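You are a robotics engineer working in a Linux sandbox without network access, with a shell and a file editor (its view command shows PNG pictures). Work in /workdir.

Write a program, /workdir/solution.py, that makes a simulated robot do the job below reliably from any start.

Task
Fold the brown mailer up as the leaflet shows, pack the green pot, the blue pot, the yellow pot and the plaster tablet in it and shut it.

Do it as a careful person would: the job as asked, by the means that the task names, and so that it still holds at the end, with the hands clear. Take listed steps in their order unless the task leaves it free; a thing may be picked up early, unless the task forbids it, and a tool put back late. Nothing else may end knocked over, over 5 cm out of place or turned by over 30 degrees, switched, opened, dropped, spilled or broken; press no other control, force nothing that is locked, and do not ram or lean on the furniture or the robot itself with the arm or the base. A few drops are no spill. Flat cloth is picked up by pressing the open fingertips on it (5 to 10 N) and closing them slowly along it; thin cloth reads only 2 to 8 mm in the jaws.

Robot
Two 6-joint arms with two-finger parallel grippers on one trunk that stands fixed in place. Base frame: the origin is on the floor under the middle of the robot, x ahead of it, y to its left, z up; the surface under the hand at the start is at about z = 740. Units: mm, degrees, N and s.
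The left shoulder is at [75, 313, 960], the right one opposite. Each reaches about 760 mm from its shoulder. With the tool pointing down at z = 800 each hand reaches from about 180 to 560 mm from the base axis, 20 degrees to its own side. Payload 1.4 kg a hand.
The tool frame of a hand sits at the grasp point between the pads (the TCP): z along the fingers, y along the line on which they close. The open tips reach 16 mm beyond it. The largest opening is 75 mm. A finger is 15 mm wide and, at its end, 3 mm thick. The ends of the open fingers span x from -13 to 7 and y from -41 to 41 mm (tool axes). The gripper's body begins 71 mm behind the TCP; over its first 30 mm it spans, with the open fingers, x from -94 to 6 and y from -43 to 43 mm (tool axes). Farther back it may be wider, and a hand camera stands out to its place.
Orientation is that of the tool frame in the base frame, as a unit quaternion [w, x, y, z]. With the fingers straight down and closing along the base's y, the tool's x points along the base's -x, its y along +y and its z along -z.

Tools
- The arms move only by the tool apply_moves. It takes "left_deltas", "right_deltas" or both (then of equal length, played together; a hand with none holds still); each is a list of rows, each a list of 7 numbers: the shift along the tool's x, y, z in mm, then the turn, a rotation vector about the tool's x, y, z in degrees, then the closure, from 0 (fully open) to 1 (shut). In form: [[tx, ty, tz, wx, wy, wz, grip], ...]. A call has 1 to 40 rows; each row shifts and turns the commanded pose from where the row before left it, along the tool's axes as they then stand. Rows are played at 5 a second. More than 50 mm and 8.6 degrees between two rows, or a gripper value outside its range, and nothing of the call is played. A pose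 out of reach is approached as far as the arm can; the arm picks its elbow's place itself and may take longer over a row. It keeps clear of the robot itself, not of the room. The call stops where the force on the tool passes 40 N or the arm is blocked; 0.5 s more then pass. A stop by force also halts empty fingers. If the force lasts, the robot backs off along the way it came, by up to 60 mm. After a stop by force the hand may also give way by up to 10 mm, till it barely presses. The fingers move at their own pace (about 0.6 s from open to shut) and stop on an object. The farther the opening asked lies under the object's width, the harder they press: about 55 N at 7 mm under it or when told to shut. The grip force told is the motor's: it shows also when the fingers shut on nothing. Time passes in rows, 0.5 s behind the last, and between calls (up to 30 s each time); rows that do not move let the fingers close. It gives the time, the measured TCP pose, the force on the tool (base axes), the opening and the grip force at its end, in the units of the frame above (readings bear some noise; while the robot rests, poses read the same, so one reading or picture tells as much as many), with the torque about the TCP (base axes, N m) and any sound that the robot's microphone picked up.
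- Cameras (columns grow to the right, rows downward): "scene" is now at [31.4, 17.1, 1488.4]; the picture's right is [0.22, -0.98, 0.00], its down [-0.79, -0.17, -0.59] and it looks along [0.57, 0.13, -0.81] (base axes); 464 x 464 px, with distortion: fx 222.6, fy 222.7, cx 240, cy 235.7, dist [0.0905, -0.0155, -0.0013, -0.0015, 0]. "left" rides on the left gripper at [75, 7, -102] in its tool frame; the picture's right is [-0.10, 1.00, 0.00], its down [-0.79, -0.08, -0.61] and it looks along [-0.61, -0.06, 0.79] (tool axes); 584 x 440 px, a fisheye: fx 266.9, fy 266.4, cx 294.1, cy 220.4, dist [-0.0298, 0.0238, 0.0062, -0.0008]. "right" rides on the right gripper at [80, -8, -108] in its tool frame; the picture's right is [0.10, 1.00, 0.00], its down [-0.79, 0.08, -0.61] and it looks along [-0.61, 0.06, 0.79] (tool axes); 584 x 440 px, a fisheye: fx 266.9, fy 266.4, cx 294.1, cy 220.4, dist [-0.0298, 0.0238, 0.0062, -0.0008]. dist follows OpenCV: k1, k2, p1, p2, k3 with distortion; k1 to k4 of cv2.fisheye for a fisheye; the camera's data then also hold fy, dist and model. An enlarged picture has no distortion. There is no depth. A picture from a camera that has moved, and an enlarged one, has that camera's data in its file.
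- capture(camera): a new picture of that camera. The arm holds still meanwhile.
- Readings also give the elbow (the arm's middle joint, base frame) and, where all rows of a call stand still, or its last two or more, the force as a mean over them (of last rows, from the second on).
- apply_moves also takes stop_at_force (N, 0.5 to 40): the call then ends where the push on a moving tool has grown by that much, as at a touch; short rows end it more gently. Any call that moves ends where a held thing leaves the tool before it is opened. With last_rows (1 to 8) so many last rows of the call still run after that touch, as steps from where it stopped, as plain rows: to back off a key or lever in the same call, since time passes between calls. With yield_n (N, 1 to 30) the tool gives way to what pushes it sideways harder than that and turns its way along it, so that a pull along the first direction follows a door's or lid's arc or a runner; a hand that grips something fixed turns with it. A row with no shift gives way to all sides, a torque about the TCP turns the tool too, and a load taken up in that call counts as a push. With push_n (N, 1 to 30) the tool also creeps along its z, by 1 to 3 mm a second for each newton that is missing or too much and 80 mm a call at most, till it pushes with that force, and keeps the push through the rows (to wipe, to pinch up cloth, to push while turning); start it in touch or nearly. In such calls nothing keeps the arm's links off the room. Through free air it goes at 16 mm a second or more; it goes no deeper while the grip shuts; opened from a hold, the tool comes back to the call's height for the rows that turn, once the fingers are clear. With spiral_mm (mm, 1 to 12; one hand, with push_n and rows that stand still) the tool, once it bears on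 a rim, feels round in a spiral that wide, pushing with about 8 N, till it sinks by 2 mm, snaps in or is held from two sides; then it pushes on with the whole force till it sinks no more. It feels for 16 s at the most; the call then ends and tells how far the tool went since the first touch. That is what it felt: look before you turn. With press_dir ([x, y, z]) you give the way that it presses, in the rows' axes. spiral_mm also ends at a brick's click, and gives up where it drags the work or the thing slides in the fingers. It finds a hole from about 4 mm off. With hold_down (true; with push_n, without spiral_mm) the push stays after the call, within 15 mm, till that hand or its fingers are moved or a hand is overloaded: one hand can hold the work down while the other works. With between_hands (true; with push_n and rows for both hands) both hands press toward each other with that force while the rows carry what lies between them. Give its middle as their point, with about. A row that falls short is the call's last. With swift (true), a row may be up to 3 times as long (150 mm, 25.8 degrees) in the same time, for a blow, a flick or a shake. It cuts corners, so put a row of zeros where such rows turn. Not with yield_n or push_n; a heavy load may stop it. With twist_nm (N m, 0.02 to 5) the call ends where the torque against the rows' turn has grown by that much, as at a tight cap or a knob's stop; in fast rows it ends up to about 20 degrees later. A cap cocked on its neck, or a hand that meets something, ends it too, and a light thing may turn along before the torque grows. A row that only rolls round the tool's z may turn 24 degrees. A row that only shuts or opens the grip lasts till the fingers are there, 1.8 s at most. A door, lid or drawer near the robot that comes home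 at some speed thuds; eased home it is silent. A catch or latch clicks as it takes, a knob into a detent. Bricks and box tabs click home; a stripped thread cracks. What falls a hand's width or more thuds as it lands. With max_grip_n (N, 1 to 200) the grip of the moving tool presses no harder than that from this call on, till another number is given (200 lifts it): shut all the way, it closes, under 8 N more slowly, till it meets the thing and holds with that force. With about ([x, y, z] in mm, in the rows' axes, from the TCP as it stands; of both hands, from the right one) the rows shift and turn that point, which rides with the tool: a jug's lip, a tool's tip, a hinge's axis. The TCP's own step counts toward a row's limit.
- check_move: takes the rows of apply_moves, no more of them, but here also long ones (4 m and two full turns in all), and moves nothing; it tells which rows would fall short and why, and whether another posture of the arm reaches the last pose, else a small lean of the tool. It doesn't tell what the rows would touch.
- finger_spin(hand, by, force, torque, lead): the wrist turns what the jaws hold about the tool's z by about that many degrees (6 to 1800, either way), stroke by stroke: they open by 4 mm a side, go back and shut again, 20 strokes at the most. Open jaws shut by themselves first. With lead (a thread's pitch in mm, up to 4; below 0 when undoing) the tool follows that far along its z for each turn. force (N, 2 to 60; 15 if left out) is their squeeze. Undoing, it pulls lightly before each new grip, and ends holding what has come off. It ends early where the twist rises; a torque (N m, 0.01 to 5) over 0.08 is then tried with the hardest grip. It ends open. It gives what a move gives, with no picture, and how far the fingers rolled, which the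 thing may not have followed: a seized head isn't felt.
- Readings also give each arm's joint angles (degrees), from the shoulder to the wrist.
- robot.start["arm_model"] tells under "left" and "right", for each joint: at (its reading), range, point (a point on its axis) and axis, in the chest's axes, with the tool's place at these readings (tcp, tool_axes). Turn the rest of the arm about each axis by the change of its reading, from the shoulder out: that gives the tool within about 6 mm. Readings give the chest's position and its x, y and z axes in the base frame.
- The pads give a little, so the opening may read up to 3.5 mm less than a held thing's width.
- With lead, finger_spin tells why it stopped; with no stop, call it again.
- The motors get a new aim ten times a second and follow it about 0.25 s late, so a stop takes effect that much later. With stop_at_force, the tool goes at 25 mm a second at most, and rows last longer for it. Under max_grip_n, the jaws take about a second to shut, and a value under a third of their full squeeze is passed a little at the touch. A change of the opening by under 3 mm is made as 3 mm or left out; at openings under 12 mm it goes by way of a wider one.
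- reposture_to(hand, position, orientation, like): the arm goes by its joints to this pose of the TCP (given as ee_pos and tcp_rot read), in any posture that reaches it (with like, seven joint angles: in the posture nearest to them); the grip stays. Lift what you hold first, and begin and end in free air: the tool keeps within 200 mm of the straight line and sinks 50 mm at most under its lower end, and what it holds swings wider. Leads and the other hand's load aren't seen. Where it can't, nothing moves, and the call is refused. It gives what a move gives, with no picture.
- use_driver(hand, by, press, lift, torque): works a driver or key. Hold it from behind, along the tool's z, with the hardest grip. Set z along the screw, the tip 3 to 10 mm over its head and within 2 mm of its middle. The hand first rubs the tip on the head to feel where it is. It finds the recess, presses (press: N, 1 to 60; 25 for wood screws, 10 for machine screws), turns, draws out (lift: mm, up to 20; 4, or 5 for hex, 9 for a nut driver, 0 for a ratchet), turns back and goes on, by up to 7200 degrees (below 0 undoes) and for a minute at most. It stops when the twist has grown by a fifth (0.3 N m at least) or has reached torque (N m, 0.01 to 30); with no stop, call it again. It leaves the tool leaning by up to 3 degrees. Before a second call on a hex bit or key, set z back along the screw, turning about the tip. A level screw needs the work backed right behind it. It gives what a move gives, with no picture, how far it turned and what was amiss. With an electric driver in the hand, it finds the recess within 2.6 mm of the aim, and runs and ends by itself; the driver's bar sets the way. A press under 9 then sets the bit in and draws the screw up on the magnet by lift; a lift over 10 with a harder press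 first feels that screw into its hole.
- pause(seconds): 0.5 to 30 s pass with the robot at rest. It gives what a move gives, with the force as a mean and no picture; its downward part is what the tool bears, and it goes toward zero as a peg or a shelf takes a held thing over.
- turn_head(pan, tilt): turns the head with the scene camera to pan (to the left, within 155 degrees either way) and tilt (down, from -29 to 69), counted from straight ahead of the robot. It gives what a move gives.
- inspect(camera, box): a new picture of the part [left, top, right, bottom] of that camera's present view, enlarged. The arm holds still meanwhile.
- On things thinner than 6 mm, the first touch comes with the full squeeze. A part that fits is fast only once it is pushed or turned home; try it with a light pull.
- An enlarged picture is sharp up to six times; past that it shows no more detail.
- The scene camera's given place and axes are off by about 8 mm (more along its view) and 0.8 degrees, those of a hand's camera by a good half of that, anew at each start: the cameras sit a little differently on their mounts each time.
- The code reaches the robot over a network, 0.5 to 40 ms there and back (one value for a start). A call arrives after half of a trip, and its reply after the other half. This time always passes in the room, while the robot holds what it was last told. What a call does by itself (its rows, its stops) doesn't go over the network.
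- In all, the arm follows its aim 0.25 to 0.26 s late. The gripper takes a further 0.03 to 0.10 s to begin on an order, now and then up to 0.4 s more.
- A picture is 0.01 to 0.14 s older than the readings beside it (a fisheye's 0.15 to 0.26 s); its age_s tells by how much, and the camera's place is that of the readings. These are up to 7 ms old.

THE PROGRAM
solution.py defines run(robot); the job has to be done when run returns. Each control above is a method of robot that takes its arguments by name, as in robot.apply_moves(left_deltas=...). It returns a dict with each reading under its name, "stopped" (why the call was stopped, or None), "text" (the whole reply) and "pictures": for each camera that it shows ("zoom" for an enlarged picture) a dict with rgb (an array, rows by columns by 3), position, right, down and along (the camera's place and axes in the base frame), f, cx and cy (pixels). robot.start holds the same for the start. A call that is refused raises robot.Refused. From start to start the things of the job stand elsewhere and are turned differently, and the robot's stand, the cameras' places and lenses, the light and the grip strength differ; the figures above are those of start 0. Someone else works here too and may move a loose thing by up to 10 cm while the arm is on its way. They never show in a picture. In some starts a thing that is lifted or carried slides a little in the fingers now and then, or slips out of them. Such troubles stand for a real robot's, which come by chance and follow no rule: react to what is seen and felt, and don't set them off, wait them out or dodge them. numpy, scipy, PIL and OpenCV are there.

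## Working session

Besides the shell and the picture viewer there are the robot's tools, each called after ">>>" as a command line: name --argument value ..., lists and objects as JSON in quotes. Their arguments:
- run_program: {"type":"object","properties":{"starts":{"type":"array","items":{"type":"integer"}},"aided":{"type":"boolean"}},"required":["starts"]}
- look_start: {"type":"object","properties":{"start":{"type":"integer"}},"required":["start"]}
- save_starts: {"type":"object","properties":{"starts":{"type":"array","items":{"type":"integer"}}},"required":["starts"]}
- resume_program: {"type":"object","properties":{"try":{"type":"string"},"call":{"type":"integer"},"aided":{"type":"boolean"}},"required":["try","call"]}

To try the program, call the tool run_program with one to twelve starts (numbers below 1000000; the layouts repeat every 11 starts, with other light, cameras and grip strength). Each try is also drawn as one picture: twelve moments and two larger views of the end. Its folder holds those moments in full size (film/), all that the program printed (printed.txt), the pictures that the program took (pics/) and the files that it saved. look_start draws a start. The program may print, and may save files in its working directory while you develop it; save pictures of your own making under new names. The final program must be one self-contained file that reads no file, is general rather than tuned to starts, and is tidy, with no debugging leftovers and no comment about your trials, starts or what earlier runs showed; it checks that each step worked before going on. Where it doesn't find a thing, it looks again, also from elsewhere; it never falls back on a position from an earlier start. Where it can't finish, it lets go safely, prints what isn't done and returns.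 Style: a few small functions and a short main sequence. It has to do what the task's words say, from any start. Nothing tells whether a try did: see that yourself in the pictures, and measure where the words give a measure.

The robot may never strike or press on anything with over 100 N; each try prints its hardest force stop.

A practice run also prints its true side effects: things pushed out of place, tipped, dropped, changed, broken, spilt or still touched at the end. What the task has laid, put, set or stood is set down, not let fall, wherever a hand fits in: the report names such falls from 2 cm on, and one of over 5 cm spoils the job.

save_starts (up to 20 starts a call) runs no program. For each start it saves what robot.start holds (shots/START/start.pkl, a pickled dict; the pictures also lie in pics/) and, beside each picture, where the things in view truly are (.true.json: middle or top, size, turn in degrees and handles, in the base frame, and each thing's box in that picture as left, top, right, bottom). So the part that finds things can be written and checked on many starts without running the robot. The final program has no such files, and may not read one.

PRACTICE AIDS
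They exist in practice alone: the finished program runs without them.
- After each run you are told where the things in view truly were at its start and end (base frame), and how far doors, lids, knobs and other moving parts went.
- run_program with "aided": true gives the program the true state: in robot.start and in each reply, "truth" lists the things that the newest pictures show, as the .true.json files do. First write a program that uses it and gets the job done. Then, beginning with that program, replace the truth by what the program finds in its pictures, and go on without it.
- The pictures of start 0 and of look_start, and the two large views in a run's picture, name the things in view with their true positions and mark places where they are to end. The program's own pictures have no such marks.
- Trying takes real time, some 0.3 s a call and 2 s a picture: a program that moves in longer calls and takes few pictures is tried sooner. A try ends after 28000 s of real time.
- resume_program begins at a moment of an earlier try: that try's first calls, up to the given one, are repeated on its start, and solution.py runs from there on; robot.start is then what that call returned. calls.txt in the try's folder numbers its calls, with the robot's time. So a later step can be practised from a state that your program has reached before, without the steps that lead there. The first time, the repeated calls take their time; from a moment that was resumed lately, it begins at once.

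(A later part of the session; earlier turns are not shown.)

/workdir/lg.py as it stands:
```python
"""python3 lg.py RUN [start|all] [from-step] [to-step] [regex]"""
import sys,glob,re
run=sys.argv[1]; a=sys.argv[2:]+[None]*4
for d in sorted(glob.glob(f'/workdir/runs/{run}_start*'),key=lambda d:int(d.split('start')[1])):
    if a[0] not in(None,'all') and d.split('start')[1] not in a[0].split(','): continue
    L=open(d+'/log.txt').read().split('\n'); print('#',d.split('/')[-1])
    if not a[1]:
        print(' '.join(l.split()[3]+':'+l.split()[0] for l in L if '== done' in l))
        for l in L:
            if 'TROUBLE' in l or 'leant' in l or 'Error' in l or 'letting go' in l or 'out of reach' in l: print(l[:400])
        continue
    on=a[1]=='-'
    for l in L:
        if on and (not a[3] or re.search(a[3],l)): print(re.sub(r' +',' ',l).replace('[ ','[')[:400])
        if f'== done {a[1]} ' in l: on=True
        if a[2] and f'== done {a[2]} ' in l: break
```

>>> run_program --starts '[88,89,90,91,92,93,94,95,96,97,98]' --aided true

```text
start 88: the program ran to its end; ended at 711 s after 429 calls; force stops 0; side effects: none; picture: runs/106_start88/film.png
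truly, at the start (base frame, mm): brown mailer middle [416.0, 61.0, 741.0], turned -94.0 degrees; green pot middle [593.0, 257.0, 754.0], turned 108.0 degrees; brown mailer inside top [420.0, 60.0, 743.0], turned -94.0 degrees; blue pot middle [528.0, 335.0, 754.0], turned 101.0 degrees; yellow pot middle [586.0, -125.0, 754.0], turned 15.0 degrees; plaster tablet middle [559.0, -211.0, 750.0], turned -95.0 degrees; tall blue weir middle [500.0, -400.0, 784.0], turned -90.0 degrees; middle yellow weir middle [500.0, -440.0, 779.0], turned -90.0 degrees; trap lid middle [388.0, -595.0, 753.0], turned -90.0 degrees; low green weir middle [500.0, -360.0, 774.0], turned -90.0 degrees; trap tank middle [570.0, -609.0, 792.0], turned -90.0 degrees; brown mailer right inner wall middle [404.0, -125.0, 741.0], turned to 0.0 degrees (shut 90.0, open 0.0); brown mailer left inner wall middle [428.0, 246.0, 741.0], turned to 0.0 degrees (shut 90.0, open 0.0); brown mailer right wall top middle [406.0, -97.0, 741.0], turned to 0.0 degrees (shut 90.0, open 0.0); brown mailer left wall top middle [426.0, 218.0, 741.0], turned to 0.0 degrees (shut 90.0, open 0.0); plate middle [680.0, 690.0, 831.0], turned 90.0 degrees
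truly, at the end (base frame, mm): brown mailer middle [403.0, 34.0, 741.0], turned -96.0 degrees; green pot middle [403.0, -25.0, 757.0], turned 18.0 degrees; brown mailer inside top [407.0, 33.0, 743.0], turned -96.0 degrees; blue pot middle [409.0, 10.0, 757.0], turned 7.0 degrees; yellow pot middle [403.0, 46.0, 757.0], turned 76.0 degrees; plaster tablet middle [409.0, 80.0, 753.0], turned -7.0 degrees; tall blue weir middle [500.0, -400.0, 784.0], turned -90.0 degrees; middle yellow weir middle [500.0, -440.0, 779.0], turned -90.0 degrees; low green weir middle [500.0, -360.0, 774.0], turned -90.0 degrees; trap lid middle [388.0, -595.0, 753.0], turned -90.0 degrees; brown mailer left wall top middle [413.0, 134.0, 792.0], turned to 94.3 degrees (shut 90.0, open 0.0); brown mailer left outer wall middle [413.0, 137.0, 767.0], turned to 89.5 degrees (shut 90.0, open 0.0); brown mailer left inner wall middle [412.0, 130.0, 767.0], turned to 84.9 degrees (shut 90.0, open 0.0); brown mailer left lid wing middle [412.0, 122.0, 772.0], turned to 101.3 degrees (shut 90.0, open 0.0); brown mailer right wall top middle [393.0, -66.0, 793.0], turned to 80.8 degrees (shut 90.0, open 0.0); trap tank middle [570.0, -609.0, 792.0], turned -90.0 degrees
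truly, parts that move: brown mailer right inner wall turns from 90 (shut) to 0 (open) degrees: 0 at the start, 0 to 100.6 on the way, 98.3 at the end; brown mailer left inner wall turns from 90 (shut) to 0 (open) degrees: 0 at the start, 0 to 102.9 on the way, 84.9 at the end; brown mailer right wall top turns from 90 (shut) to 0 (open) degrees: 0 at the start, 0 to 97.8 on the way, 80.8 at the end; brown mailer left wall top turns from 90 (shut) to 0 (open) degrees: 0 at the start, 0 to 98.2 on the way, 94.3 at the end; brown mailer left front ear turns from 90 (shut) to 0 (open) degrees: -0 at the start, -0 to 172 on the way, 89.4 at the end; brown mailer left outer wall turns from 90 (shut) to 0 (open) degrees: -0 at the start, -1.7 to 90.8 on the way, 89.5 at the end; brown mailer left back ear turns from 90 (shut) to 0 (open) degrees: 0 at the start, -5.6 to 172 on the way, 89.4 at the end; brown mailer left lid wing turns from 90 (shut) to 0 (open) degrees: 0 at the start, -0.3 to 170.1 on the way, 101.3 at the end
all done
last shut fails

start 89: the program ran to its end; ended at 751 s after 446 calls; force stops 0; side effects: none; picture: runs/106_start89/film.png
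truly, at the start (base frame, mm): brown mailer middle [437.0, 119.0, 741.0], turned -81.0 degrees; green pot middle [667.0, 391.0, 754.0], turned 88.0 degrees; brown mailer inside top [441.0, 119.0, 743.0], turned -81.0 degrees; blue pot middle [406.0, 400.0, 754.0], turned 85.0 degrees; yellow pot middle [614.0, -113.0, 754.0], turned -114.0 degrees; plaster tablet middle [485.0, -141.0, 750.0], turned -28.0 degrees; trap lid middle [438.0, -545.0, 753.0], turned -90.0 degrees; middle yellow weir middle [550.0, -390.0, 779.0], turned -90.0 degrees; tall blue weir middle [550.0, -350.0, 784.0], turned -90.0 degrees; low green weir middle [550.0, -310.0, 774.0], turned -90.0 degrees; brown mailer left inner wall middle [407.0, 302.0, 741.0], turned to 0.0 degrees (shut 90.0, open 0.0); trap tank middle [620.0, -559.0, 792.0], turned -90.0 degrees; brown mailer left wall top middle [411.0, 274.0, 741.0], turned to 0.0 degrees (shut 90.0, open 0.0); brown mailer left front ear middle [345.0, 226.0, 741.0], turned to -0.0 degrees (shut 90.0, open 0.0); brown mailer left outer wall middle [416.0, 246.0, 741.0], turned to -0.0 degrees (shut 90.0, open 0.0); brown mailer right inner wall middle [466.0, -65.0, 741.0], turned to 0.0 degrees (shut 90.0, open 0.0)
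truly, at the end (base frame, mm): brown mailer middle [413.0, 30.0, 741.0], turned -94.0 degrees; green pot middle [411.0, -30.0, 757.0], turned -6.0 degrees; brown mailer inside top [417.0, 30.0, 743.0], turned -94.0 degrees; blue pot middle [417.0, 6.0, 757.0], turned -24.0 degrees; yellow pot middle [416.0, 42.0, 757.0], turned -48.0 degrees; plaster tablet middle [418.0, 78.0, 753.0], turned -6.0 degrees; trap lid middle [438.0, -545.0, 753.0], turned -90.0 degrees; middle yellow weir middle [550.0, -390.0, 779.0], turned -90.0 degrees; tall blue weir middle [550.0, -350.0, 784.0], turned -90.0 degrees; low green weir middle [550.0, -310.0, 774.0], turned -90.0 degrees; brown mailer left wall top middle [420.0, 130.0, 793.0], turned to 80.6 degrees (shut 90.0, open 0.0); brown mailer left outer wall middle [420.0, 134.0, 767.0], turned to 89.5 degrees (shut 90.0, open 0.0); brown mailer left inner wall middle [420.0, 127.0, 769.0], turned to 98.5 degrees (shut 90.0, open 0.0); brown mailer left lid wing middle [420.0, 119.0, 772.0], turned to 101.0 degrees (shut 90.0, open 0.0); brown mailer right wall top middle [406.0, -70.0, 793.0], turned to 82.8 degrees (shut 90.0, open 0.0); brown mailer right front ear middle [378.0, -67.0, 766.0], turned to 89.4 degrees (shut 90.0, open 0.0)
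truly, parts that move: brown mailer left inner wall turns from 90 (shut) to 0 (open) degrees: 0 at the start, 0 to 100.9 on the way, 98.5 at the end; brown mailer left wall top turns from 90 (shut) to 0 (open) degrees: 0 at the start, 0 to 98.2 on the way, 80.6 at the end; brown mailer left front ear turns from 90 (shut) to 0 (open) degrees: -0 at the start, -0 to 172 on the way, 89.4 at the end; brown mailer left outer wall turns from 90 (shut) to 0 (open) degrees: -0 at the start, -2 to 90.8 on the way, 89.5 at the end; brown mailer right inner wall turns from 90 (shut) to 0 (open) degrees: 0 at the start, 0 to 109.7 on the way, 96.3 at the end; brown mailer left back ear turns from 90 (shut) to 0 (open) degrees: 0 at the start, -5.6 to 172 on the way, 89.4 at the end; brown mailer front wall turns from 90 (shut) to 0 (open) degrees: 0 at the start, 0 to 89.9 on the way, 89.1 at the end; brown mailer back wall turns from 90 (shut) to 0 (open) degrees: -0 at the start, -0 to 140.2 on the way, 91.4 at the end
all done
last shut fails

start 90: the program ran to its end; ended at 705 s after 416 calls; force stops 0; side effects: none; picture: runs/106_start90/film.png
truly, at the start (base frame, mm): brown mailer middle [436.0, 67.0, 741.0], turned -69.0 degrees; green pot middle [342.0, 322.0, 754.0], turned -88.0 degrees; brown mailer inside top [439.0, 68.0, 743.0], turned -69.0 degrees; blue pot middle [583.0, 287.0, 754.0], turned -149.0 degrees; yellow pot middle [532.0, -233.0, 754.0], turned 127.0 degrees; plaster tablet middle [340.0, -190.0, 750.0], turned 94.0 degrees; brown mailer right front ear middle [411.0, -72.0, 741.0], turned to -0.0 degrees (shut 90.0, open 0.0); brown mailer front wall middle [366.0, 40.0, 741.0], turned to 0.0 degrees (shut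 90.0, open 0.0); brown mailer right outer wall middle [482.0, -54.0, 741.0], turned to -0.0 degrees (shut 90.0, open 0.0); brown mailer right wall top middle [492.0, -80.0, 741.0], turned to 0.0 degrees (shut 90.0, open 0.0); brown mailer right inner wall middle [502.0, -107.0, 741.0], turned to 0.0 degrees (shut 90.0, open 0.0); brown mailer right back ear middle [547.0, -20.0, 741.0], turned to 0.0 degrees (shut 90.0, open 0.0); brown mailer left front ear middle [324.0, 154.0, 741.0], turned to -0.0 degrees (shut 90.0, open 0.0); brown mailer back wall middle [505.0, 94.0, 741.0], turned to -0.0 degrees (shut 90.0, open 0.0); low green weir middle [500.0, -360.0, 774.0], turned -90.0 degrees; brown mailer left outer wall middle [389.0, 187.0, 741.0], turned to -0.0 degrees (shut 90.0, open 0.0)
truly, at the end (base frame, mm): brown mailer middle [410.0, 41.0, 741.0], turned -94.0 degrees; green pot middle [411.0, -20.0, 757.0], turned 177.0 degrees; brown mailer inside top [414.0, 41.0, 743.0], turned -94.0 degrees; blue pot middle [409.0, 20.0, 757.0], turned 124.0 degrees; yellow pot middle [411.0, 56.0, 757.0], turned -157.0 degrees; plaster tablet middle [415.0, 92.0, 753.0], turned 176.0 degrees; tall blue weir middle [500.0, -400.0, 784.0], turned -90.0 degrees; middle yellow weir middle [500.0, -440.0, 779.0], turned -90.0 degrees; low green weir middle [500.0, -360.0, 774.0], turned -90.0 degrees; trap lid middle [388.0, -595.0, 753.0], turned -90.0 degrees; brown mailer left wall top middle [417.0, 141.0, 792.0], turned to 94.9 degrees (shut 90.0, open 0.0); brown mailer left front ear middle [389.0, 143.0, 766.0], turned to 89.4 degrees (shut 90.0, open 0.0); brown mailer left outer wall middle [417.0, 145.0, 767.0], turned to 89.5 degrees (shut 90.0, open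 0.0); brown mailer left inner wall middle [417.0, 137.0, 767.0], turned to 84.3 degrees (shut 90.0, open 0.0); brown mailer left lid wing middle [417.0, 129.0, 772.0], turned to 101.3 degrees (shut 90.0, open 0.0); brown mailer right wall top middle [404.0, -59.0, 793.0], turned to 83.2 degrees (shut 90.0, open 0.0)
truly, parts that move: brown mailer right front ear turns from 90 (shut) to 0 (open) degrees: -0 at the start, -0.7 to 172 on the way, 89.4 at the end; brown mailer front wall turns from 90 (shut) to 0 (open) degrees: 0 at the start, 0 to 90.4 on the way, 89 at the end; brown mailer right outer wall turns from 90 (shut) to 0 (open) degrees: -0 at the start, -0 to 91 on the way, 89.5 at the end; brown mailer right wall top turns from 90 (shut) to 0 (open) degrees: 0 at the start, 0 to 95.9 on the way, 83.2 at the end; brown mailer right inner wall turns from 90 (shut) to 0 (open) degrees: 0 at the start, 0 to 111.3 on the way, 96 at the end; brown mailer right back ear turns from 90 (shut) to 0 (open) degrees: 0 at the start, 0 to 169.8 on the way, 89.4 at the end; brown mailer left front ear turns from 90 (shut) to 0 (open) degrees: -0 at the start, -0 to 172 on the way, 89.4 at the end; brown mailer back wall turns from 90 (shut) to 0 (open) degrees: -0 at the start, -0 to 140.1 on the way, 91.5 at the end
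all done
last shut fails

start 91: the program ran to its end; ended at 923 s after 617 calls; force stops 0; side effects: none; picture: runs/106_start91/film.png
truly, at the start (base frame, mm): brown mailer middle [546.0, 142.0, 741.0], turned 94.0 degrees; green pot middle [653.0, 344.0, 754.0], turned 71.0 degrees; brown mailer inside top [542.0, 142.0, 743.0], turned 94.0 degrees; blue pot middle [538.0, 375.0, 754.0], turned 69.0 degrees; yellow pot middle [485.0, -148.0, 754.0], turned -66.0 degrees; plaster tablet middle [590.0, -258.0, 750.0], turned 106.0 degrees; trap lid middle [438.0, -595.0, 753.0], turned -90.0 degrees; middle yellow weir middle [550.0, -440.0, 779.0], turned -90.0 degrees; tall blue weir middle [550.0, -400.0, 784.0], turned -90.0 degrees; low green weir middle [550.0, -360.0, 774.0], turned -90.0 degrees; trap tank middle [620.0, -608.0, 792.0], turned -90.0 degrees; brown mailer right lid wing middle [391.0, 241.0, 741.0], turned to 0.0 degrees (shut 90.0, open 0.0); brown mailer right back ear middle [465.0, 257.0, 741.0], turned to 0.0 degrees (shut 90.0, open 0.0); strainer basket middle [610.0, -790.0, 778.0], turned -90.0 degrees; brown mailer right inner wall middle [533.0, 327.0, 741.0], turned to 0.0 degrees (shut 90.0, open 0.0)
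truly, at the end (base frame, mm): brown mailer middle [400.0, 33.0, 741.0], turned -91.0 degrees; green pot middle [404.0, -27.0, 757.0], turned -23.0 degrees; brown mailer inside top [404.0, 33.0, 743.0], turned -91.0 degrees; blue pot middle [397.0, 12.0, 757.0], turned -30.0 degrees; yellow pot middle [401.0, 49.0, 757.0], turned 1.0 degrees; plaster tablet middle [405.0, 85.0, 753.0], turned 178.0 degrees; tall blue weir middle [550.0, -400.0, 784.0], turned -90.0 degrees; middle yellow weir middle [550.0, -440.0, 779.0], turned -90.0 degrees; low green weir middle [550.0, -360.0, 774.0], turned -90.0 degrees; trap lid middle [438.0, -595.0, 753.0], turned -90.0 degrees; brown mailer left wall top middle [401.0, 134.0, 792.0], turned to 94.8 degrees (shut 90.0, open 0.0); brown mailer left front ear middle [373.0, 134.0, 766.0], turned to 89.4 degrees (shut 90.0, open 0.0); brown mailer left outer wall middle [401.0, 137.0, 767.0], turned to 89.5 degrees (shut 90.0, open 0.0); brown mailer left inner wall middle [401.0, 130.0, 767.0], turned to 84.4 degrees (shut 90.0, open 0.0); brown mailer left lid wing middle [402.0, 122.0, 772.0], turned to 100.9 degrees (shut 90.0, open 0.0); brown mailer right wall top middle [399.0, -67.0, 793.0], turned to 82.9 degrees (shut 90.0, open 0.0)
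truly, parts that move: brown mailer right lid wing turns from 90 (shut) to 0 (open) degrees: 0 at the start, -0.3 to 168.2 on the way, 97 at the end; brown mailer right back ear turns from 90 (shut) to 0 (open) degrees: 0 at the start, 0 to 172 on the way, 89.4 at the end; brown mailer right inner wall turns from 90 (shut) to 0 (open) degrees: 0 at the start, 0 to 108 on the way, 96.2 at the end; brown mailer right wall top turns from 90 (shut) to 0 (open) degrees: 0 at the start, 0 to 97.3 on the way, 82.9 at the end; brown mailer tuck flap turns from 90 (shut) to 0 (open) degrees: -0 at the start, -0.8 to 123.1 on the way, 88.1 at the end; brown mailer right outer wall turns from 90 (shut) to 0 (open) degrees: -0 at the start, -0 to 92.9 on the way, 89.5 at the end; brown mailer back wall turns from 90 (shut) to 0 (open) degrees: -0 at the start, -0 to 140.4 on the way, 91.4 at the end; brown mailer lid turns from 90 (shut) to 0 (open) degrees: -0 at the start, -2.1 to 91.4 on the way, 91.3 at the end
all done
last shut fails

start 92: the program ran to its end; ended at 721 s after 428 calls; force stops 0; side effects: none; picture: runs/106_start92/film.png
truly, at the start (base frame, mm): brown mailer middle [490.0, 81.0, 741.0], turned -116.0 degrees; green pot middle [663.0, 235.0, 754.0], turned -34.0 degrees; brown mailer inside top [494.0, 79.0, 743.0], turned -116.0 degrees; blue pot middle [499.0, 378.0, 754.0], turned 138.0 degrees; yellow pot middle [496.0, -136.0, 754.0], turned -46.0 degrees; plaster tablet middle [512.0, -251.0, 750.0], turned 88.0 degrees; brown mailer front wall middle [424.0, 114.0, 741.0], turned to 0.0 degrees (shut 90.0, open 0.0); brown mailer left front ear middle [479.0, 222.0, 741.0], turned to -0.0 degrees (shut 90.0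, open 0.0); brown mailer right front ear middle [371.0, 5.0, 741.0], turned to -0.0 degrees (shut 90.0, open 0.0); brown mailer left outer wall middle [548.0, 196.0, 741.0], turned to -0.0 degrees (shut 90.0, open 0.0); brown mailer left wall top middle [560.0, 222.0, 741.0], turned to 0.0 degrees (shut 90.0, open 0.0); brown mailer right outer wall middle [433.0, -34.0, 741.0], turned to -0.0 degrees (shut 90.0, open 0.0); brown mailer left inner wall middle [573.0, 247.0, 741.0], turned to 0.0 degrees (shut 90.0, open 0.0); brown mailer back wall middle [557.0, 48.0, 741.0], turned to -0.0 degrees (shut 90.0, open 0.0); brown mailer right wall top middle [420.0, -60.0, 741.0], turned to 0.0 degrees (shut 90.0, open 0.0); brown mailer left back ear middle [609.0, 157.0, 741.0], turned to 0.0 degrees (shut 90.0, open 0.0)
truly, at the end (base frame, mm): brown mailer middle [411.0, 36.0, 741.0], turned -95.0 degrees; green pot middle [410.0, -23.0, 757.0], turned -122.0 degrees; brown mailer inside top [415.0, 36.0, 743.0], turned -95.0 degrees; blue pot middle [409.0, 14.0, 757.0], turned 34.0 degrees; yellow pot middle [411.0, 50.0, 757.0], turned 11.0 degrees; plaster tablet middle [419.0, 84.0, 753.0], turned 174.0 degrees; trap lid middle [488.0, -545.0, 753.0], turned -90.0 degrees; brown mailer left wall top middle [421.0, 136.0, 793.0], turned to 86.2 degrees (shut 90.0, open 0.0); middle yellow weir middle [600.0, -390.0, 779.0], turned -90.0 degrees; tall blue weir middle [600.0, -350.0, 784.0], turned -90.0 degrees; brown mailer left outer wall middle [421.0, 139.0, 767.0], turned to 89.4 degrees (shut 90.0, open 0.0); brown mailer left inner wall middle [420.0, 132.0, 768.0], turned to 93.0 degrees (shut 90.0, open 0.0); brown mailer left lid wing middle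 [420.0, 124.0, 772.0], turned to 100.7 degrees (shut 90.0, open 0.0); low green weir middle [600.0, -310.0, 774.0], turned -90.0 degrees; brown mailer right wall top middle [402.0, -64.0, 793.0], turned to 82.4 degrees (shut 90.0, open 0.0); brown mailer right front ear middle [374.0, -61.0, 766.0], turned to 89.4 degrees (shut 90.0, open 0.0)
truly, parts that move: brown mailer front wall turns from 90 (shut) to 0 (open) degrees: 0 at the start, 0 to 90 on the way, 89 at the end; brown mailer left front ear turns from 90 (shut) to 0 (open) degrees: -0 at the start, -0 to 172 on the way, 89.4 at the end; brown mailer right front ear turns from 90 (shut) to 0 (open) degrees: -0 at the start, -0.8 to 172 on the way, 89.4 at the end; brown mailer left outer wall turns from 90 (shut) to 0 (open) degrees: -0 at the start, -1.7 to 90.8 on the way, 89.4 at the end; brown mailer left wall top turns from 90 (shut) to 0 (open) degrees: 0 at the start, 0 to 98.4 on the way, 86.2 at the end; brown mailer right outer wall turns from 90 (shut) to 0 (open) degrees: -0 at the start, -0 to 90.8 on the way, 89.5 at the end; brown mailer left inner wall turns from 90 (shut) to 0 (open) degrees: 0 at the start, 0 to 99.8 on the way, 93 at the end; brown mailer back wall turns from 90 (shut) to 0 (open) degrees: -0 at the start, -0 to 140.9 on the way, 91.5 at the end
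all done
last shut fails

start 93: the program ran to its end; ended at 719 s after 443 calls; force stops 0; side effects: none; picture: runs/106_start93/film.png
truly, at the start (base frame, mm): brown mailer middle [441.0, -25.0, 741.0], turned -90.0 degrees; green pot middle [515.0, 218.0, 754.0], turned 84.0 degrees; brown mailer inside top [445.0, -25.0, 743.0], turned -90.0 degrees; blue pot middle [615.0, 246.0, 754.0], turned -45.0 degrees; yellow pot middle [630.0, -264.0, 754.0], turned -81.0 degrees; plaster tablet middle [435.0, -302.0, 750.0], turned -66.0 degrees; brown mailer right front ear middle [368.0, -146.0, 741.0], turned to -0.0 degrees (shut 90.0, open 0.0); brown mailer front wall middle [367.0, -25.0, 741.0], turned to 0.0 degrees (shut 90.0, open 0.0); brown mailer right outer wall middle [441.0, -154.0, 741.0], turned to -0.0 degrees (shut 90.0, open 0.0); brown mailer right wall top middle [441.0, -183.0, 741.0], turned to 0.0 degrees (shut 90.0, open 0.0); brown mailer right inner wall middle [441.0, -211.0, 741.0], turned to 0.0 degrees (shut 90.0, open 0.0); brown mailer right back ear middle [514.0, -146.0, 741.0], turned to 0.0 degrees (shut 90.0, open 0.0); brown mailer back wall middle [515.0, -25.0, 741.0], turned to -0.0 degrees (shut 90.0, open 0.0); brown mailer left front ear middle [368.0, 96.0, 741.0], turned to -0.0 degrees (shut 90.0, open 0.0); brown mailer left outer wall middle [441.0, 104.0, 741.0], turned to -0.0 degrees (shut 90.0, open 0.0); brown mailer right lid wing middle [589.0, -136.0, 741.0], turned to 0.0 degrees (shut 90.0, open 0.0)
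truly, at the end (base frame, mm): brown mailer middle [396.0, -7.0, 741.0], turned -94.0 degrees; green pot middle [396.0, -68.0, 757.0], turned -6.0 degrees; brown mailer inside top [400.0, -8.0, 743.0], turned -94.0 degrees; blue pot middle [403.0, -32.0, 757.0], turned -131.0 degrees; yellow pot middle [400.0, 6.0, 757.0], turned -1.0 degrees; plaster tablet middle [402.0, 41.0, 753.0], turned -6.0 degrees; low green weir middle [550.0, -410.0, 774.0], turned -90.0 degrees; tall blue weir middle [550.0, -450.0, 784.0], turned -90.0 degrees; middle yellow weir middle [550.0, -490.0, 779.0], turned -90.0 degrees; brown mailer right wall top middle [390.0, -107.0, 793.0], turned to 86.5 degrees (shut 90.0, open 0.0); brown mailer right front ear middle [362.0, -105.0, 766.0], turned to 89.4 degrees (shut 90.0, open 0.0); brown mailer right outer wall middle [390.0, -111.0, 767.0], turned to 89.4 degrees (shut 90.0, open 0.0); brown mailer right inner wall middle [390.0, -104.0, 768.0], turned to 92.7 degrees (shut 90.0, open 0.0); brown mailer right lid wing middle [391.0, -97.0, 772.0], turned to 95.5 degrees (shut 90.0, open 0.0); trap lid middle [438.0, -645.0, 753.0], turned -90.0 degrees; brown mailer left wall top middle [403.0, 93.0, 792.0], turned to 94.7 degrees (shut 90.0, open 0.0)
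truly, parts that move: brown mailer right front ear turns from 90 (shut) to 0 (open) degrees: -0 at the start, -0.7 to 172 on the way, 89.4 at the end; brown mailer front wall turns from 90 (shut) to 0 (open) degrees: 0 at the start, 0 to 90 on the way, 89.1 at the end; brown mailer right outer wall turns from 90 (shut) to 0 (open) degrees: -0 at the start, -0 to 90.8 on the way, 89.4 at the end; brown mailer right wall top turns from 90 (shut) to 0 (open) degrees: 0 at the start, 0 to 97.8 on the way, 86.5 at the end; brown mailer right inner wall turns from 90 (shut) to 0 (open) degrees: 0 at the start, 0 to 106.9 on the way, 92.7 at the end; brown mailer right back ear turns from 90 (shut) to 0 (open) degrees: 0 at the start, 0 to 171.9 on the way, 89.4 at the end; brown mailer back wall turns from 90 (shut) to 0 (open) degrees: -0 at the start, -0 to 140.2 on the way, 91.4 at the end; brown mailer left front ear turns from 90 (shut) to 0 (open) degrees: -0 at the start, -0 to 172 on the way, 89.4 at the end
all done
last shut fails

start 94: the program ran to its end; ended at 716 s after 435 calls; force stops 0; side effects: none; picture: runs/106_start94/film.png
truly, at the start (base frame, mm): brown mailer middle [400.0, -27.0, 741.0], turned -118.0 degrees; green pot middle [348.0, 265.0, 754.0], turned 46.0 degrees; brown mailer inside top [404.0, -28.0, 743.0], turned -118.0 degrees; blue pot middle [561.0, 302.0, 754.0], turned 134.0 degrees; yellow pot middle [297.0, -377.0, 754.0], turned 50.0 degrees; plaster tablet middle [426.0, -240.0, 750.0], turned -130.0 degrees; brown mailer right outer wall middle [340.0, -140.0, 741.0], turned to -0.0 degrees (shut 90.0, open 0.0); brown mailer right wall top middle [326.0, -166.0, 741.0], turned to 0.0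 degrees (shut 90.0, open 0.0); brown mailer right back ear middle [408.0, -168.0, 741.0], turned to 0.0 degrees (shut 90.0, open 0.0); brown mailer right inner wall middle [313.0, -191.0, 741.0], turned to 0.0 degrees (shut 90.0, open 0.0); brown mailer left front ear middle [392.0, 115.0, 741.0], turned to -0.0 degrees (shut 90.0, open 0.0); brown mailer right front ear middle [279.0, -99.0, 741.0], turned to -0.0 degrees (shut 90.0, open 0.0); brown mailer front wall middle [334.0, 8.0, 741.0], turned to 0.0 degrees (shut 90.0, open 0.0); brown mailer right lid wing middle [479.0, -193.0, 741.0], turned to 0.0 degrees (shut 90.0, open 0.0); brown mailer back wall middle [466.0, -62.0, 741.0], turned to -0.0 degrees (shut 90.0, open 0.0); brown mailer left outer wall middle [461.0, 87.0, 741.0], turned to -0.0 degrees (shut 90.0, open 0.0)
truly, at the end (base frame, mm): brown mailer middle [385.0, -10.0, 741.0], turned -96.0 degrees; green pot middle [380.0, -68.0, 757.0], turned -37.0 degrees; brown mailer inside top [389.0, -10.0, 743.0], turned -96.0 degrees; blue pot middle [383.0, -32.0, 757.0], turned 44.0 degrees; yellow pot middle [389.0, 3.0, 757.0], turned -167.0 degrees; plaster tablet middle [392.0, 37.0, 753.0], turned -8.0 degrees; tall blue weir middle [450.0, -450.0, 784.0], turned -90.0 degrees; low green weir middle [450.0, -410.0, 774.0], turned -90.0 degrees; middle yellow weir middle [450.0, -490.0, 779.0], turned -90.0 degrees; trap lid middle [338.0, -645.0, 753.0], turned -90.0 degrees; brown mailer right wall top middle [375.0, -109.0, 793.0], turned to 82.4 degrees (shut 90.0, open 0.0); brown mailer right front ear middle [347.0, -106.0, 766.0], turned to 89.4 degrees (shut 90.0, open 0.0); brown mailer right outer wall middle [375.0, -113.0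, 767.0], turned to 89.5 degrees (shut 90.0, open 0.0); brown mailer right inner wall middle [376.0, -105.0, 769.0], turned to 96.7 degrees (shut 90.0, open 0.0); brown mailer right lid wing middle [377.0, -99.0, 772.0], turned to 96.7 degrees (shut 90.0, open 0.0); brown mailer left wall top middle [395.0, 90.0, 793.0], turned to 79.6 degrees (shut 90.0, open 0.0)
truly, parts that move: brown mailer right outer wall turns from 90 (shut) to 0 (open) degrees: -0 at the start, -0 to 90.8 on the way, 89.5 at the end; brown mailer right wall top turns from 90 (shut) to 0 (open) degrees: 0 at the start, 0 to 98.3 on the way, 82.4 at the end; brown mailer right back ear turns from 90 (shut) to 0 (open) degrees: 0 at the start, 0 to 172 on the way, 89.4 at the end; brown mailer right inner wall turns from 90 (shut) to 0 (open) degrees: 0 at the start, 0 to 107.1 on the way, 96.7 at the end; brown mailer left front ear turns from 90 (shut) to 0 (open) degrees: -0 at the start, -0 to 172 on the way, 89.4 at the end; brown mailer right front ear turns from 90 (shut) to 0 (open) degrees: -0 at the start, -0.7 to 172 on the way, 89.4 at the end; brown mailer front wall turns from 90 (shut) to 0 (open) degrees: 0 at the start, 0 to 90.4 on the way, 89 at the end; brown mailer right lid wing turns from 90 (shut) to 0 (open) degrees: 0 at the start, -0.1 to 167.6 on the way, 96.7 at the end
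all done
last shut fails

start 95: the program ran to its end; ended at 839 s after 560 calls; force stops 0; side effects: none; picture: runs/106_start95/film.png
truly, at the start (base frame, mm): brown mailer middle [482.0, 59.0, 741.0], turned 135.0 degrees; green pot middle [510.0, 243.0, 754.0], turned 5.0 degrees; brown mailer inside top [479.0, 56.0, 743.0], turned 135.0 degrees; blue pot middle [626.0, 227.0, 754.0], turned -115.0 degrees; yellow pot middle [387.0, -287.0, 754.0], turned 50.0 degrees; plaster tablet middle [547.0, -275.0, 750.0], turned -179.0 degrees; brown mailer tuck flap middle [329.0, -95.0, 741.0], turned to -0.0 degrees (shut 90.0, open 0.0); brown mailer lid middle [378.0, -46.0, 741.0], turned to -0.0 degrees (shut 90.0, open 0.0); brown mailer left lid wing middle [456.0, -123.0, 741.0], turned to 0.0 degrees (shut 90.0, open 0.0); brown mailer right lid wing middle [299.0, 31.0, 741.0], turned to 0.0 degrees (shut 90.0, open 0.0); brown mailer back wall middle [429.0, 6.0, 741.0], turned to -0.0 degrees (shut 90.0, open 0.0); brown mailer left back ear middle [516.0, -78.0, 741.0], turned to 0.0 degrees (shut 90.0, open 0.0); brown mailer right back ear middle [344.0, 92.0, 741.0], turned to 0.0 degrees (shut 90.0, open 0.0); brown mailer left outer wall middle [574.0, -31.0, 741.0], turned to -0.0 degrees (shut 90.0, open 0.0); brown mailer right outer wall middle [390.0, 150.0, 741.0], turned to -0.0 degrees (shut 90.0, open 0.0); brown mailer left wall top middle [594.0, -52.0, 741.0], turned to -0.0 degrees (shut 90.0, open 0.0)
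truly, at the end (base frame, mm): brown mailer middle [409.0, -43.0, 741.0], turned -97.0 degrees; green pot middle [408.0, -103.0, 757.0], turned -84.0 degrees; brown mailer inside top [413.0, -44.0, 743.0], turned -97.0 degrees; blue pot middle [412.0, -67.0, 757.0], turned 160.0 degrees; yellow pot middle [415.0, -31.0, 757.0], turned 127.0 degrees; plaster tablet middle [421.0, 4.0, 753.0], turned 171.0 degrees; low green weir middle [550.0, -460.0, 774.0], turned -90.0 degrees; tall blue weir middle [550.0, -500.0, 784.0], turned -90.0 degrees; brown mailer right wall top middle [396.0, -143.0, 793.0], turned to 80.4 degrees (shut 90.0, open 0.0); brown mailer right front ear middle [368.0, -139.0, 766.0], turned to 89.4 degrees (shut 90.0, open 0.0); brown mailer right outer wall middle [396.0, -146.0, 767.0], turned to 89.5 degrees (shut 90.0, open 0.0); middle yellow weir middle [550.0, -540.0, 779.0], turned -90.0 degrees; brown mailer right inner wall middle [397.0, -139.0, 769.0], turned to 98.7 degrees (shut 90.0, open 0.0); brown mailer right lid wing middle [398.0, -133.0, 772.0], turned to 95.9 degrees (shut 90.0, open 0.0); trap lid middle [438.0, -695.0, 753.0], turned -90.0 degrees; brown mailer left wall top middle [422.0, 56.0, 792.0], turned to 94.2 degrees (shut 90.0, open 0.0)
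truly, parts that move: brown mailer tuck flap turns from 90 (shut) to 0 (open) degrees: -0 at the start, -2.2 to 128.4 on the way, 88.2 at the end; brown mailer lid turns from 90 (shut) to 0 (open) degrees: -0 at the start, -0 to 91.3 on the way, 91.3 at the end; brown mailer left lid wing turns from 90 (shut) to 0 (open) degrees: 0 at the start, -0.2 to 169.4 on the way, 100.6 at the end; brown mailer right lid wing turns from 90 (shut) to 0 (open) degrees: 0 at the start, -0.6 to 166.8 on the way, 95.9 at the end; brown mailer back wall turns from 90 (shut) to 0 (open) degrees: -0 at the start, -0.1 to 140.2 on the way, 91.5 at the end; brown mailer left back ear turns from 90 (shut) to 0 (open) degrees: 0 at the start, -5.4 to 172 on the way, 89.4 at the end; brown mailer right back ear turns from 90 (shut) to 0 (open) degrees: 0 at the start, 0 to 172 on the way, 89.4 at the end; brown mailer left outer wall turns from 90 (shut) to 0 (open) degrees: -0 at the start, -1.9 to 90.8 on the way, 89.5 at the end
all done
last shut fails clear

start 96: the program ran to its end; ended at 736 s after 429 calls; force stops 0; side effects: none; picture: runs/106_start96/film.png
truly, at the start (base frame, mm): brown mailer middle [362.0, 94.0, 741.0], turned -127.0 degrees; green pot middle [274.0, 293.0, 754.0], turned 148.0 degrees; brown mailer inside top [365.0, 92.0, 743.0], turned -127.0 degrees; blue pot middle [394.0, 297.0, 754.0], turned 88.0 degrees; yellow pot middle [589.0, -264.0, 754.0], turned 10.0 degrees; plaster tablet middle [337.0, -213.0, 750.0], turned 156.0 degrees; brown mailer left front ear middle [375.0, 235.0, 741.0], turned to -0.0 degrees (shut 90.0, open 0.0); brown mailer front wall middle [302.0, 138.0, 741.0], turned to 0.0 degrees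 (shut 90.0, open 0.0); brown mailer left outer wall middle [439.0, 198.0, 741.0], turned to -0.0 degrees (shut 90.0, open 0.0); brown mailer left wall top middle [456.0, 221.0, 741.0], turned to 0.0 degrees (shut 90.0, open 0.0); brown mailer right back ear middle [348.0, -47.0, 741.0], turned to 0.0 degrees (shut 90.0, open 0.0); brown mailer right inner wall middle [251.0, -55.0, 741.0], turned to 0.0 degrees (shut 90.0, open 0.0); brown mailer right wall top middle [267.0, -33.0, 741.0], turned to 0.0 degrees (shut 90.0, open 0.0); brown mailer left inner wall middle [472.0, 243.0, 741.0], turned to 0.0 degrees (shut 90.0, open 0.0); brown mailer right outer wall middle [285.0, -9.0, 741.0], turned to -0.0 degrees (shut 90.0, open 0.0); brown mailer left back ear middle [492.0, 148.0, 741.0], turned to 0.0 degrees (shut 90.0, open 0.0)
truly, at the end (base frame, mm): brown mailer middle [407.0, 27.0, 741.0], turned -99.0 degrees; green pot middle [404.0, -30.0, 757.0], turned -33.0 degrees; brown mailer inside top [411.0, 26.0, 743.0], turned -99.0 degrees; blue pot middle [405.0, 6.0, 757.0], turned -8.0 degrees; yellow pot middle [412.0, 44.0, 757.0], turned 86.0 degrees; plaster tablet middle [420.0, 82.0, 753.0], turned 170.0 degrees; tall blue weir middle [450.0, -400.0, 784.0], turned -90.0 degrees; middle yellow weir middle [450.0, -440.0, 779.0], turned -90.0 degrees; low green weir middle [450.0, -360.0, 774.0], turned -90.0 degrees; trap lid middle [338.0, -595.0, 753.0], turned -90.0 degrees; brown mailer left wall top middle [423.0, 126.0, 792.0], turned to 94.7 degrees (shut 90.0, open 0.0); brown mailer left front ear middle [395.0, 130.0, 766.0], turned to 89.4 degrees (shut 90.0, open 0.0); brown mailer left outer wall middle [424.0, 129.0, 767.0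], turned to 89.5 degrees (shut 90.0, open 0.0); brown mailer left inner wall middle [423.0, 122.0, 767.0], turned to 84.5 degrees (shut 90.0, open 0.0); brown mailer left lid wing middle [422.0, 115.0, 772.0], turned to 99.9 degrees (shut 90.0, open 0.0); trap tank middle [520.0, -609.0, 792.0], turned -90.0 degrees
truly, parts that move: brown mailer left front ear turns from 90 (shut) to 0 (open) degrees: -0 at the start, -0 to 172 on the way, 89.4 at the end; brown mailer front wall turns from 90 (shut) to 0 (open) degrees: 0 at the start, 0 to 89.9 on the way, 89 at the end; brown mailer left outer wall turns from 90 (shut) to 0 (open) degrees: -0 at the start, -1.6 to 90.8 on the way, 89.5 at the end; brown mailer left wall top turns from 90 (shut) to 0 (open) degrees: 0 at the start, 0 to 98 on the way, 94.7 at the end; brown mailer right back ear turns from 90 (shut) to 0 (open) degrees: 0 at the start, 0 to 171.4 on the way, 89.4 at the end; brown mailer right inner wall turns from 90 (shut) to 0 (open) degrees: 0 at the start, 0 to 109 on the way, 97.2 at the end; brown mailer right wall top turns from 90 (shut) to 0 (open) degrees: 0 at the start, 0 to 96.8 on the way, 81.9 at the end; brown mailer left inner wall turns from 90 (shut) to 0 (open) degrees: 0 at the start, 0 to 108.9 on the way, 84.5 at the end
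all done
last shut fails

start 97: the program ran to its end; ended at 725 s after 426 calls; force stops 0; side effects: none; picture: runs/106_start97/film.png
truly, at the start (base frame, mm): brown mailer middle [374.0, 130.0, 741.0], turned -73.0 degrees; green pot middle [276.0, 379.0, 754.0], turned 16.0 degrees; brown mailer inside top [378.0, 131.0, 743.0], turned -73.0 degrees; blue pot middle [415.0, 406.0, 754.0], turned 127.0 degrees; yellow pot middle [312.0, -233.0, 754.0], turned 88.0 degrees; plaster tablet middle [337.0, -110.0, 750.0], turned -118.0 degrees; brown mailer left outer wall middle [337.0, 254.0, 741.0], turned to -0.0 degrees (shut 90.0, open 0.0); brown mailer left wall top middle [329.0, 281.0, 741.0], turned to 0.0 degrees (shut 90.0, open 0.0); brown mailer left front ear middle [269.0, 225.0, 741.0], turned to -0.0 degrees (shut 90.0, open 0.0); brown mailer left inner wall middle [321.0, 308.0, 741.0], turned to 0.0 degrees (shut 90.0, open 0.0); brown mailer right front ear middle [339.0, -7.0, 741.0], turned to -0.0 degrees (shut 90.0, open 0.0); brown mailer left back ear middle [409.0, 267.0, 741.0], turned to 0.0 degrees (shut 90.0, open 0.0); brown mailer front wall middle [303.0, 109.0, 741.0], turned to 0.0 degrees (shut 90.0, open 0.0); brown mailer right outer wall middle [411.0, 7.0, 741.0], turned to -0.0 degrees (shut 90.0, open 0.0); brown mailer right wall top middle [419.0, -21.0, 741.0], turned to 0.0 degrees (shut 90.0, open 0.0); brown mailer right inner wall middle [427.0, -48.0, 741.0], turned to 0.0 degrees (shut 90.0, open 0.0)
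truly, at the end (base frame, mm): brown mailer middle [405.0, 11.0, 741.0], turned -93.0 degrees; green pot middle [403.0, -53.0, 757.0], turned -146.0 degrees; brown mailer inside top [409.0, 10.0, 743.0], turned -93.0 degrees; blue pot middle [405.0, -16.0, 757.0], turned 21.0 degrees; yellow pot middle [405.0, 22.0, 757.0], turned 110.0 degrees; plaster tablet middle [411.0, 58.0, 753.0], turned -3.0 degrees; middle yellow weir middle [450.0, -390.0, 779.0], turned -90.0 degrees; tall blue weir middle [450.0, -350.0, 784.0], turned -90.0 degrees; trap lid middle [338.0, -545.0, 753.0], turned -90.0 degrees; low green weir middle [461.0, -312.0, 774.0], turned -90.0 degrees; trap tank middle [520.0, -558.0, 792.0], turned -90.0 degrees; brown mailer left wall top middle [411.0, 111.0, 792.0], turned to 94.6 degrees (shut 90.0, open 0.0); brown mailer left front ear middle [383.0, 112.0, 766.0], turned to 89.4 degrees (shut 90.0, open 0.0); brown mailer left outer wall middle [411.0, 114.0, 767.0], turned to 89.5 degrees (shut 90.0, open 0.0); brown mailer left inner wall middle [411.0, 107.0, 767.0], turned to 84.6 degrees (shut 90.0, open 0.0); brown mailer left lid wing middle [411.0, 99.0, 772.0], turned to 100.7 degrees (shut 90.0, open 0.0)
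truly, parts that move: brown mailer left outer wall turns from 90 (shut) to 0 (open) degrees: -0 at the start, -1.6 to 90.8 on the way, 89.5 at the end; brown mailer left wall top turns from 90 (shut) to 0 (open) degrees: 0 at the start, 0 to 98.2 on the way, 94.6 at the end; brown mailer left front ear turns from 90 (shut) to 0 (open) degrees: -0 at the start, -0 to 172 on the way, 89.4 at the end; brown mailer left inner wall turns from 90 (shut) to 0 (open) degrees: 0 at the start, 0 to 101.8 on the way, 84.6 at the end; brown mailer right front ear turns from 90 (shut) to 0 (open) degrees: -0 at the start, -0 to 172 on the way, 89.4 at the end; brown mailer left back ear turns from 90 (shut) to 0 (open) degrees: 0 at the start, -3.9 to 172 on the way, 89.4 at the end; brown mailer front wall turns from 90 (shut) to 0 (open) degrees: 0 at the start, 0 to 90.5 on the way, 89 at the end; brown mailer right outer wall turns from 90 (shut) to 0 (open) degrees: -0 at the start, -0 to 91.2 on the way, 89.5 at the end
all done
last shut fails

start 98: the program ran to its end; ended at 911 s after 593 calls; force stops 0; side effects: none; picture: runs/106_start98/film.png
truly, at the start (base frame, mm): brown mailer middle [557.0, -10.0, 741.0], turned 61.0 degrees; green pot middle [452.0, 253.0, 754.0], turned 21.0 degrees; brown mailer inside top [553.0, -8.0, 743.0], turned 61.0 degrees; blue pot middle [337.0, 216.0, 754.0], turned 168.0 degrees; yellow pot middle [463.0, -281.0, 754.0], turned 83.0 degrees; plaster tablet middle [375.0, -225.0, 750.0], turned -108.0 degrees; brown mailer tuck flap middle [367.0, 95.0, 741.0], turned to -0.0 degrees (shut 90.0, open 0.0); brown mailer lid middle [428.0, 61.0, 741.0], turned to -0.0 degrees (shut 90.0, open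 0.0); tall blue weir middle [500.0, -500.0, 784.0], turned -90.0 degrees; middle yellow weir middle [500.0, -540.0, 779.0], turned -90.0 degrees; brown mailer left lid wing middle [374.0, -35.0, 741.0], turned to 0.0 degrees (shut 90.0, open 0.0); low green weir middle [500.0, -460.0, 774.0], turned -90.0 degrees; brown mailer right lid wing middle [481.0, 158.0, 741.0], turned to 0.0 degrees (shut 90.0, open 0.0); trap lid middle [388.0, -695.0, 753.0], turned -90.0 degrees; brown mailer back wall middle [492.0, 26.0, 741.0], turned to -0.0 degrees (shut 90.0, open 0.0); brown mailer left back ear middle [434.0, -80.0, 741.0], turned to 0.0 degrees (shut 90.0, open 0.0)
truly, at the end (base frame, mm): brown mailer middle [411.0, -38.0, 741.0], turned -99.0 degrees; green pot middle [404.0, -96.0, 757.0], turned -65.0 degrees; brown mailer inside top [415.0, -38.0, 743.0], turned -99.0 degrees; blue pot middle [408.0, -60.0, 757.0], turned 93.0 degrees; yellow pot middle [415.0, -24.0, 757.0], turned 162.0 degrees; plaster tablet middle [419.0, 11.0, 753.0], turned -11.0 degrees; low green weir middle [500.0, -460.0, 774.0], turned -90.0 degrees; tall blue weir middle [500.0, -500.0, 784.0], turned -90.0 degrees; middle yellow weir middle [500.0, -540.0, 779.0], turned -90.0 degrees; brown mailer right wall top middle [396.0, -137.0, 793.0], turned to 79.1 degrees (shut 90.0, open 0.0); brown mailer right front ear middle [368.0, -132.0, 766.0], turned to 89.4 degrees (shut 90.0, open 0.0); brown mailer right outer wall middle [395.0, -140.0, 767.0], turned to 89.6 degrees (shut 90.0, open 0.0); brown mailer right inner wall middle [396.0, -133.0, 769.0], turned to 100.0 degrees (shut 90.0, open 0.0); brown mailer right lid wing middle [398.0, -127.0, 772.0], turned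 to 95.0 degrees (shut 90.0, open 0.0); trap lid middle [388.0, -695.0, 753.0], turned -90.0 degrees; brown mailer left wall top middle [426.0, 61.0, 793.0], turned to 88.3 degrees (shut 90.0, open 0.0)
truly, parts that move: brown mailer tuck flap turns from 90 (shut) to 0 (open) degrees: -0 at the start, -0.8 to 127.2 on the way, 88.2 at the end; brown mailer lid turns from 90 (shut) to 0 (open) degrees: -0 at the start, -1.5 to 91.3 on the way, 91.3 at the end; brown mailer left lid wing turns from 90 (shut) to 0 (open) degrees: 0 at the start, -0.5 to 168.7 on the way, 100.5 at the end; brown mailer right lid wing turns from 90 (shut) to 0 (open) degrees: 0 at the start, -0.3 to 164.9 on the way, 95 at the end; brown mailer back wall turns from 90 (shut) to 0 (open) degrees: -0 at the start, -0 to 140 on the way, 91.5 at the end; brown mailer left back ear turns from 90 (shut) to 0 (open) degrees: 0 at the start, -5.2 to 172 on the way, 89.4 at the end; brown mailer right back ear turns from 90 (shut) to 0 (open) degrees: 0 at the start, 0 to 170.6 on the way, 89.4 at the end; brown mailer left inner wall turns from 90 (shut) to 0 (open) degrees: 0 at the start, 0 to 109.4 on the way, 90.9 at the end
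all done
last shut fails blue
```

```bash
cd /workdir; python3 lg.py 106 all | cut -c1-260
```

```text
# 106_start88
survey:31@64 clear:61@104 walls:97@176 earsR:116@213 side:128@237 earsL:157@298 rollR:182@344 rollL:200@380 green:239@431 blue:262@464 yellow:294@511 tablet:317@545 wing:337@582 shut:429@711
# 106_start89
survey:31@65 clear:74@129 walls:117@220 earsR:136@257 side:148@282 earsL:177@342 rollR:203@388 rollL:220@423 green:264@477 blue:287@511 yellow:310@544 tablet:333@578 wing:353@616 shut:446@751
# 106_start90
survey:31@67 clear:48@86 walls:84@162 earsR:103@200 side:115@224 earsL:144@286 rollR:170@333 rollL:188@369 green:226@420 blue:249@454 yellow:272@488 tablet:297@523 wing:317@560 shut:416@705
# 106_start91
survey:31@65 clear:101@172 walls:283@374 earsR:302@410 side:314@435 earsL:343@495 rollR:369@543 rollL:389@582 green:427@633 blue:450@666 yellow:482@715 tablet:505@750 wing:525@787 shut:617@923
# 106_start92
survey:31@64 clear:61@107 walls:104@196 earsR:123@232 side:135@257 earsL:164@317 rollR:190@370 rollL:207@404 green:245@456 blue:268@490 yellow:291@520 tablet:314@553 wing:334@591 shut:428@721
# 106_start93
survey:31@65 clear:65@107 walls:109@196 earsR:128@233 side:140@257 earsL:169@316 rollR:195@364 rollL:213@400 green:254@453 blue:277@484 yellow:302@517 tablet:326@549 wing:346@586 shut:443@719
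# 106_start94
survey:31@65 clear:61@102 walls:104@193 earsR:123@229 side:135@253 earsL:164@314 rollR:190@360 rollL:208@395 green:246@447 blue:269@479 yellow:292@513 tablet:315@546 wing:335@583 shut:435@716
# 106_start95
survey:31@65 clear:92@142 walls:230@314 earsR:249@350 side:261@374 earsL:290@434 rollR:316@481 rollL:336@520 green:374@572 blue:397@604 yellow:420@637 tablet:444@671 wing:464@708 shut:560@839
68@110 TROUBLE clear the blue pot is not where it was
# 106_start96
survey:31@66 clear:66@119 walls:109@210 earsR:128@247 side:140@272 earsL:169@333 rollR:195@380 rollL:216@422 green:239@456 blue:262@486 yellow:294@533 tablet:317@565 wing:337@604 shut:429@736
# 106_start97
survey:31@66 clear:61@109 walls:104@201 earsR:123@238 side:135@263 earsL:164@324 rollR:190@370 rollL:208@406 green:247@459 blue:270@493 yellow:293@526 tablet:317@560 wing:337@597 shut:426@725
# 106_start98
survey:31@65 clear:114@183 walls:240@362 earsR:259@398 side:271@422 earsL:300@483 rollR:331@540 rollL:349@575 green:387@627 blue:429@677 yellow:453@710 tablet:476@742 wing:498@779 shut:593@911
399@643 TROUBLE blue stopped in row 5 (left hand): the held thing left the tool; the commanded pose is now the 
```

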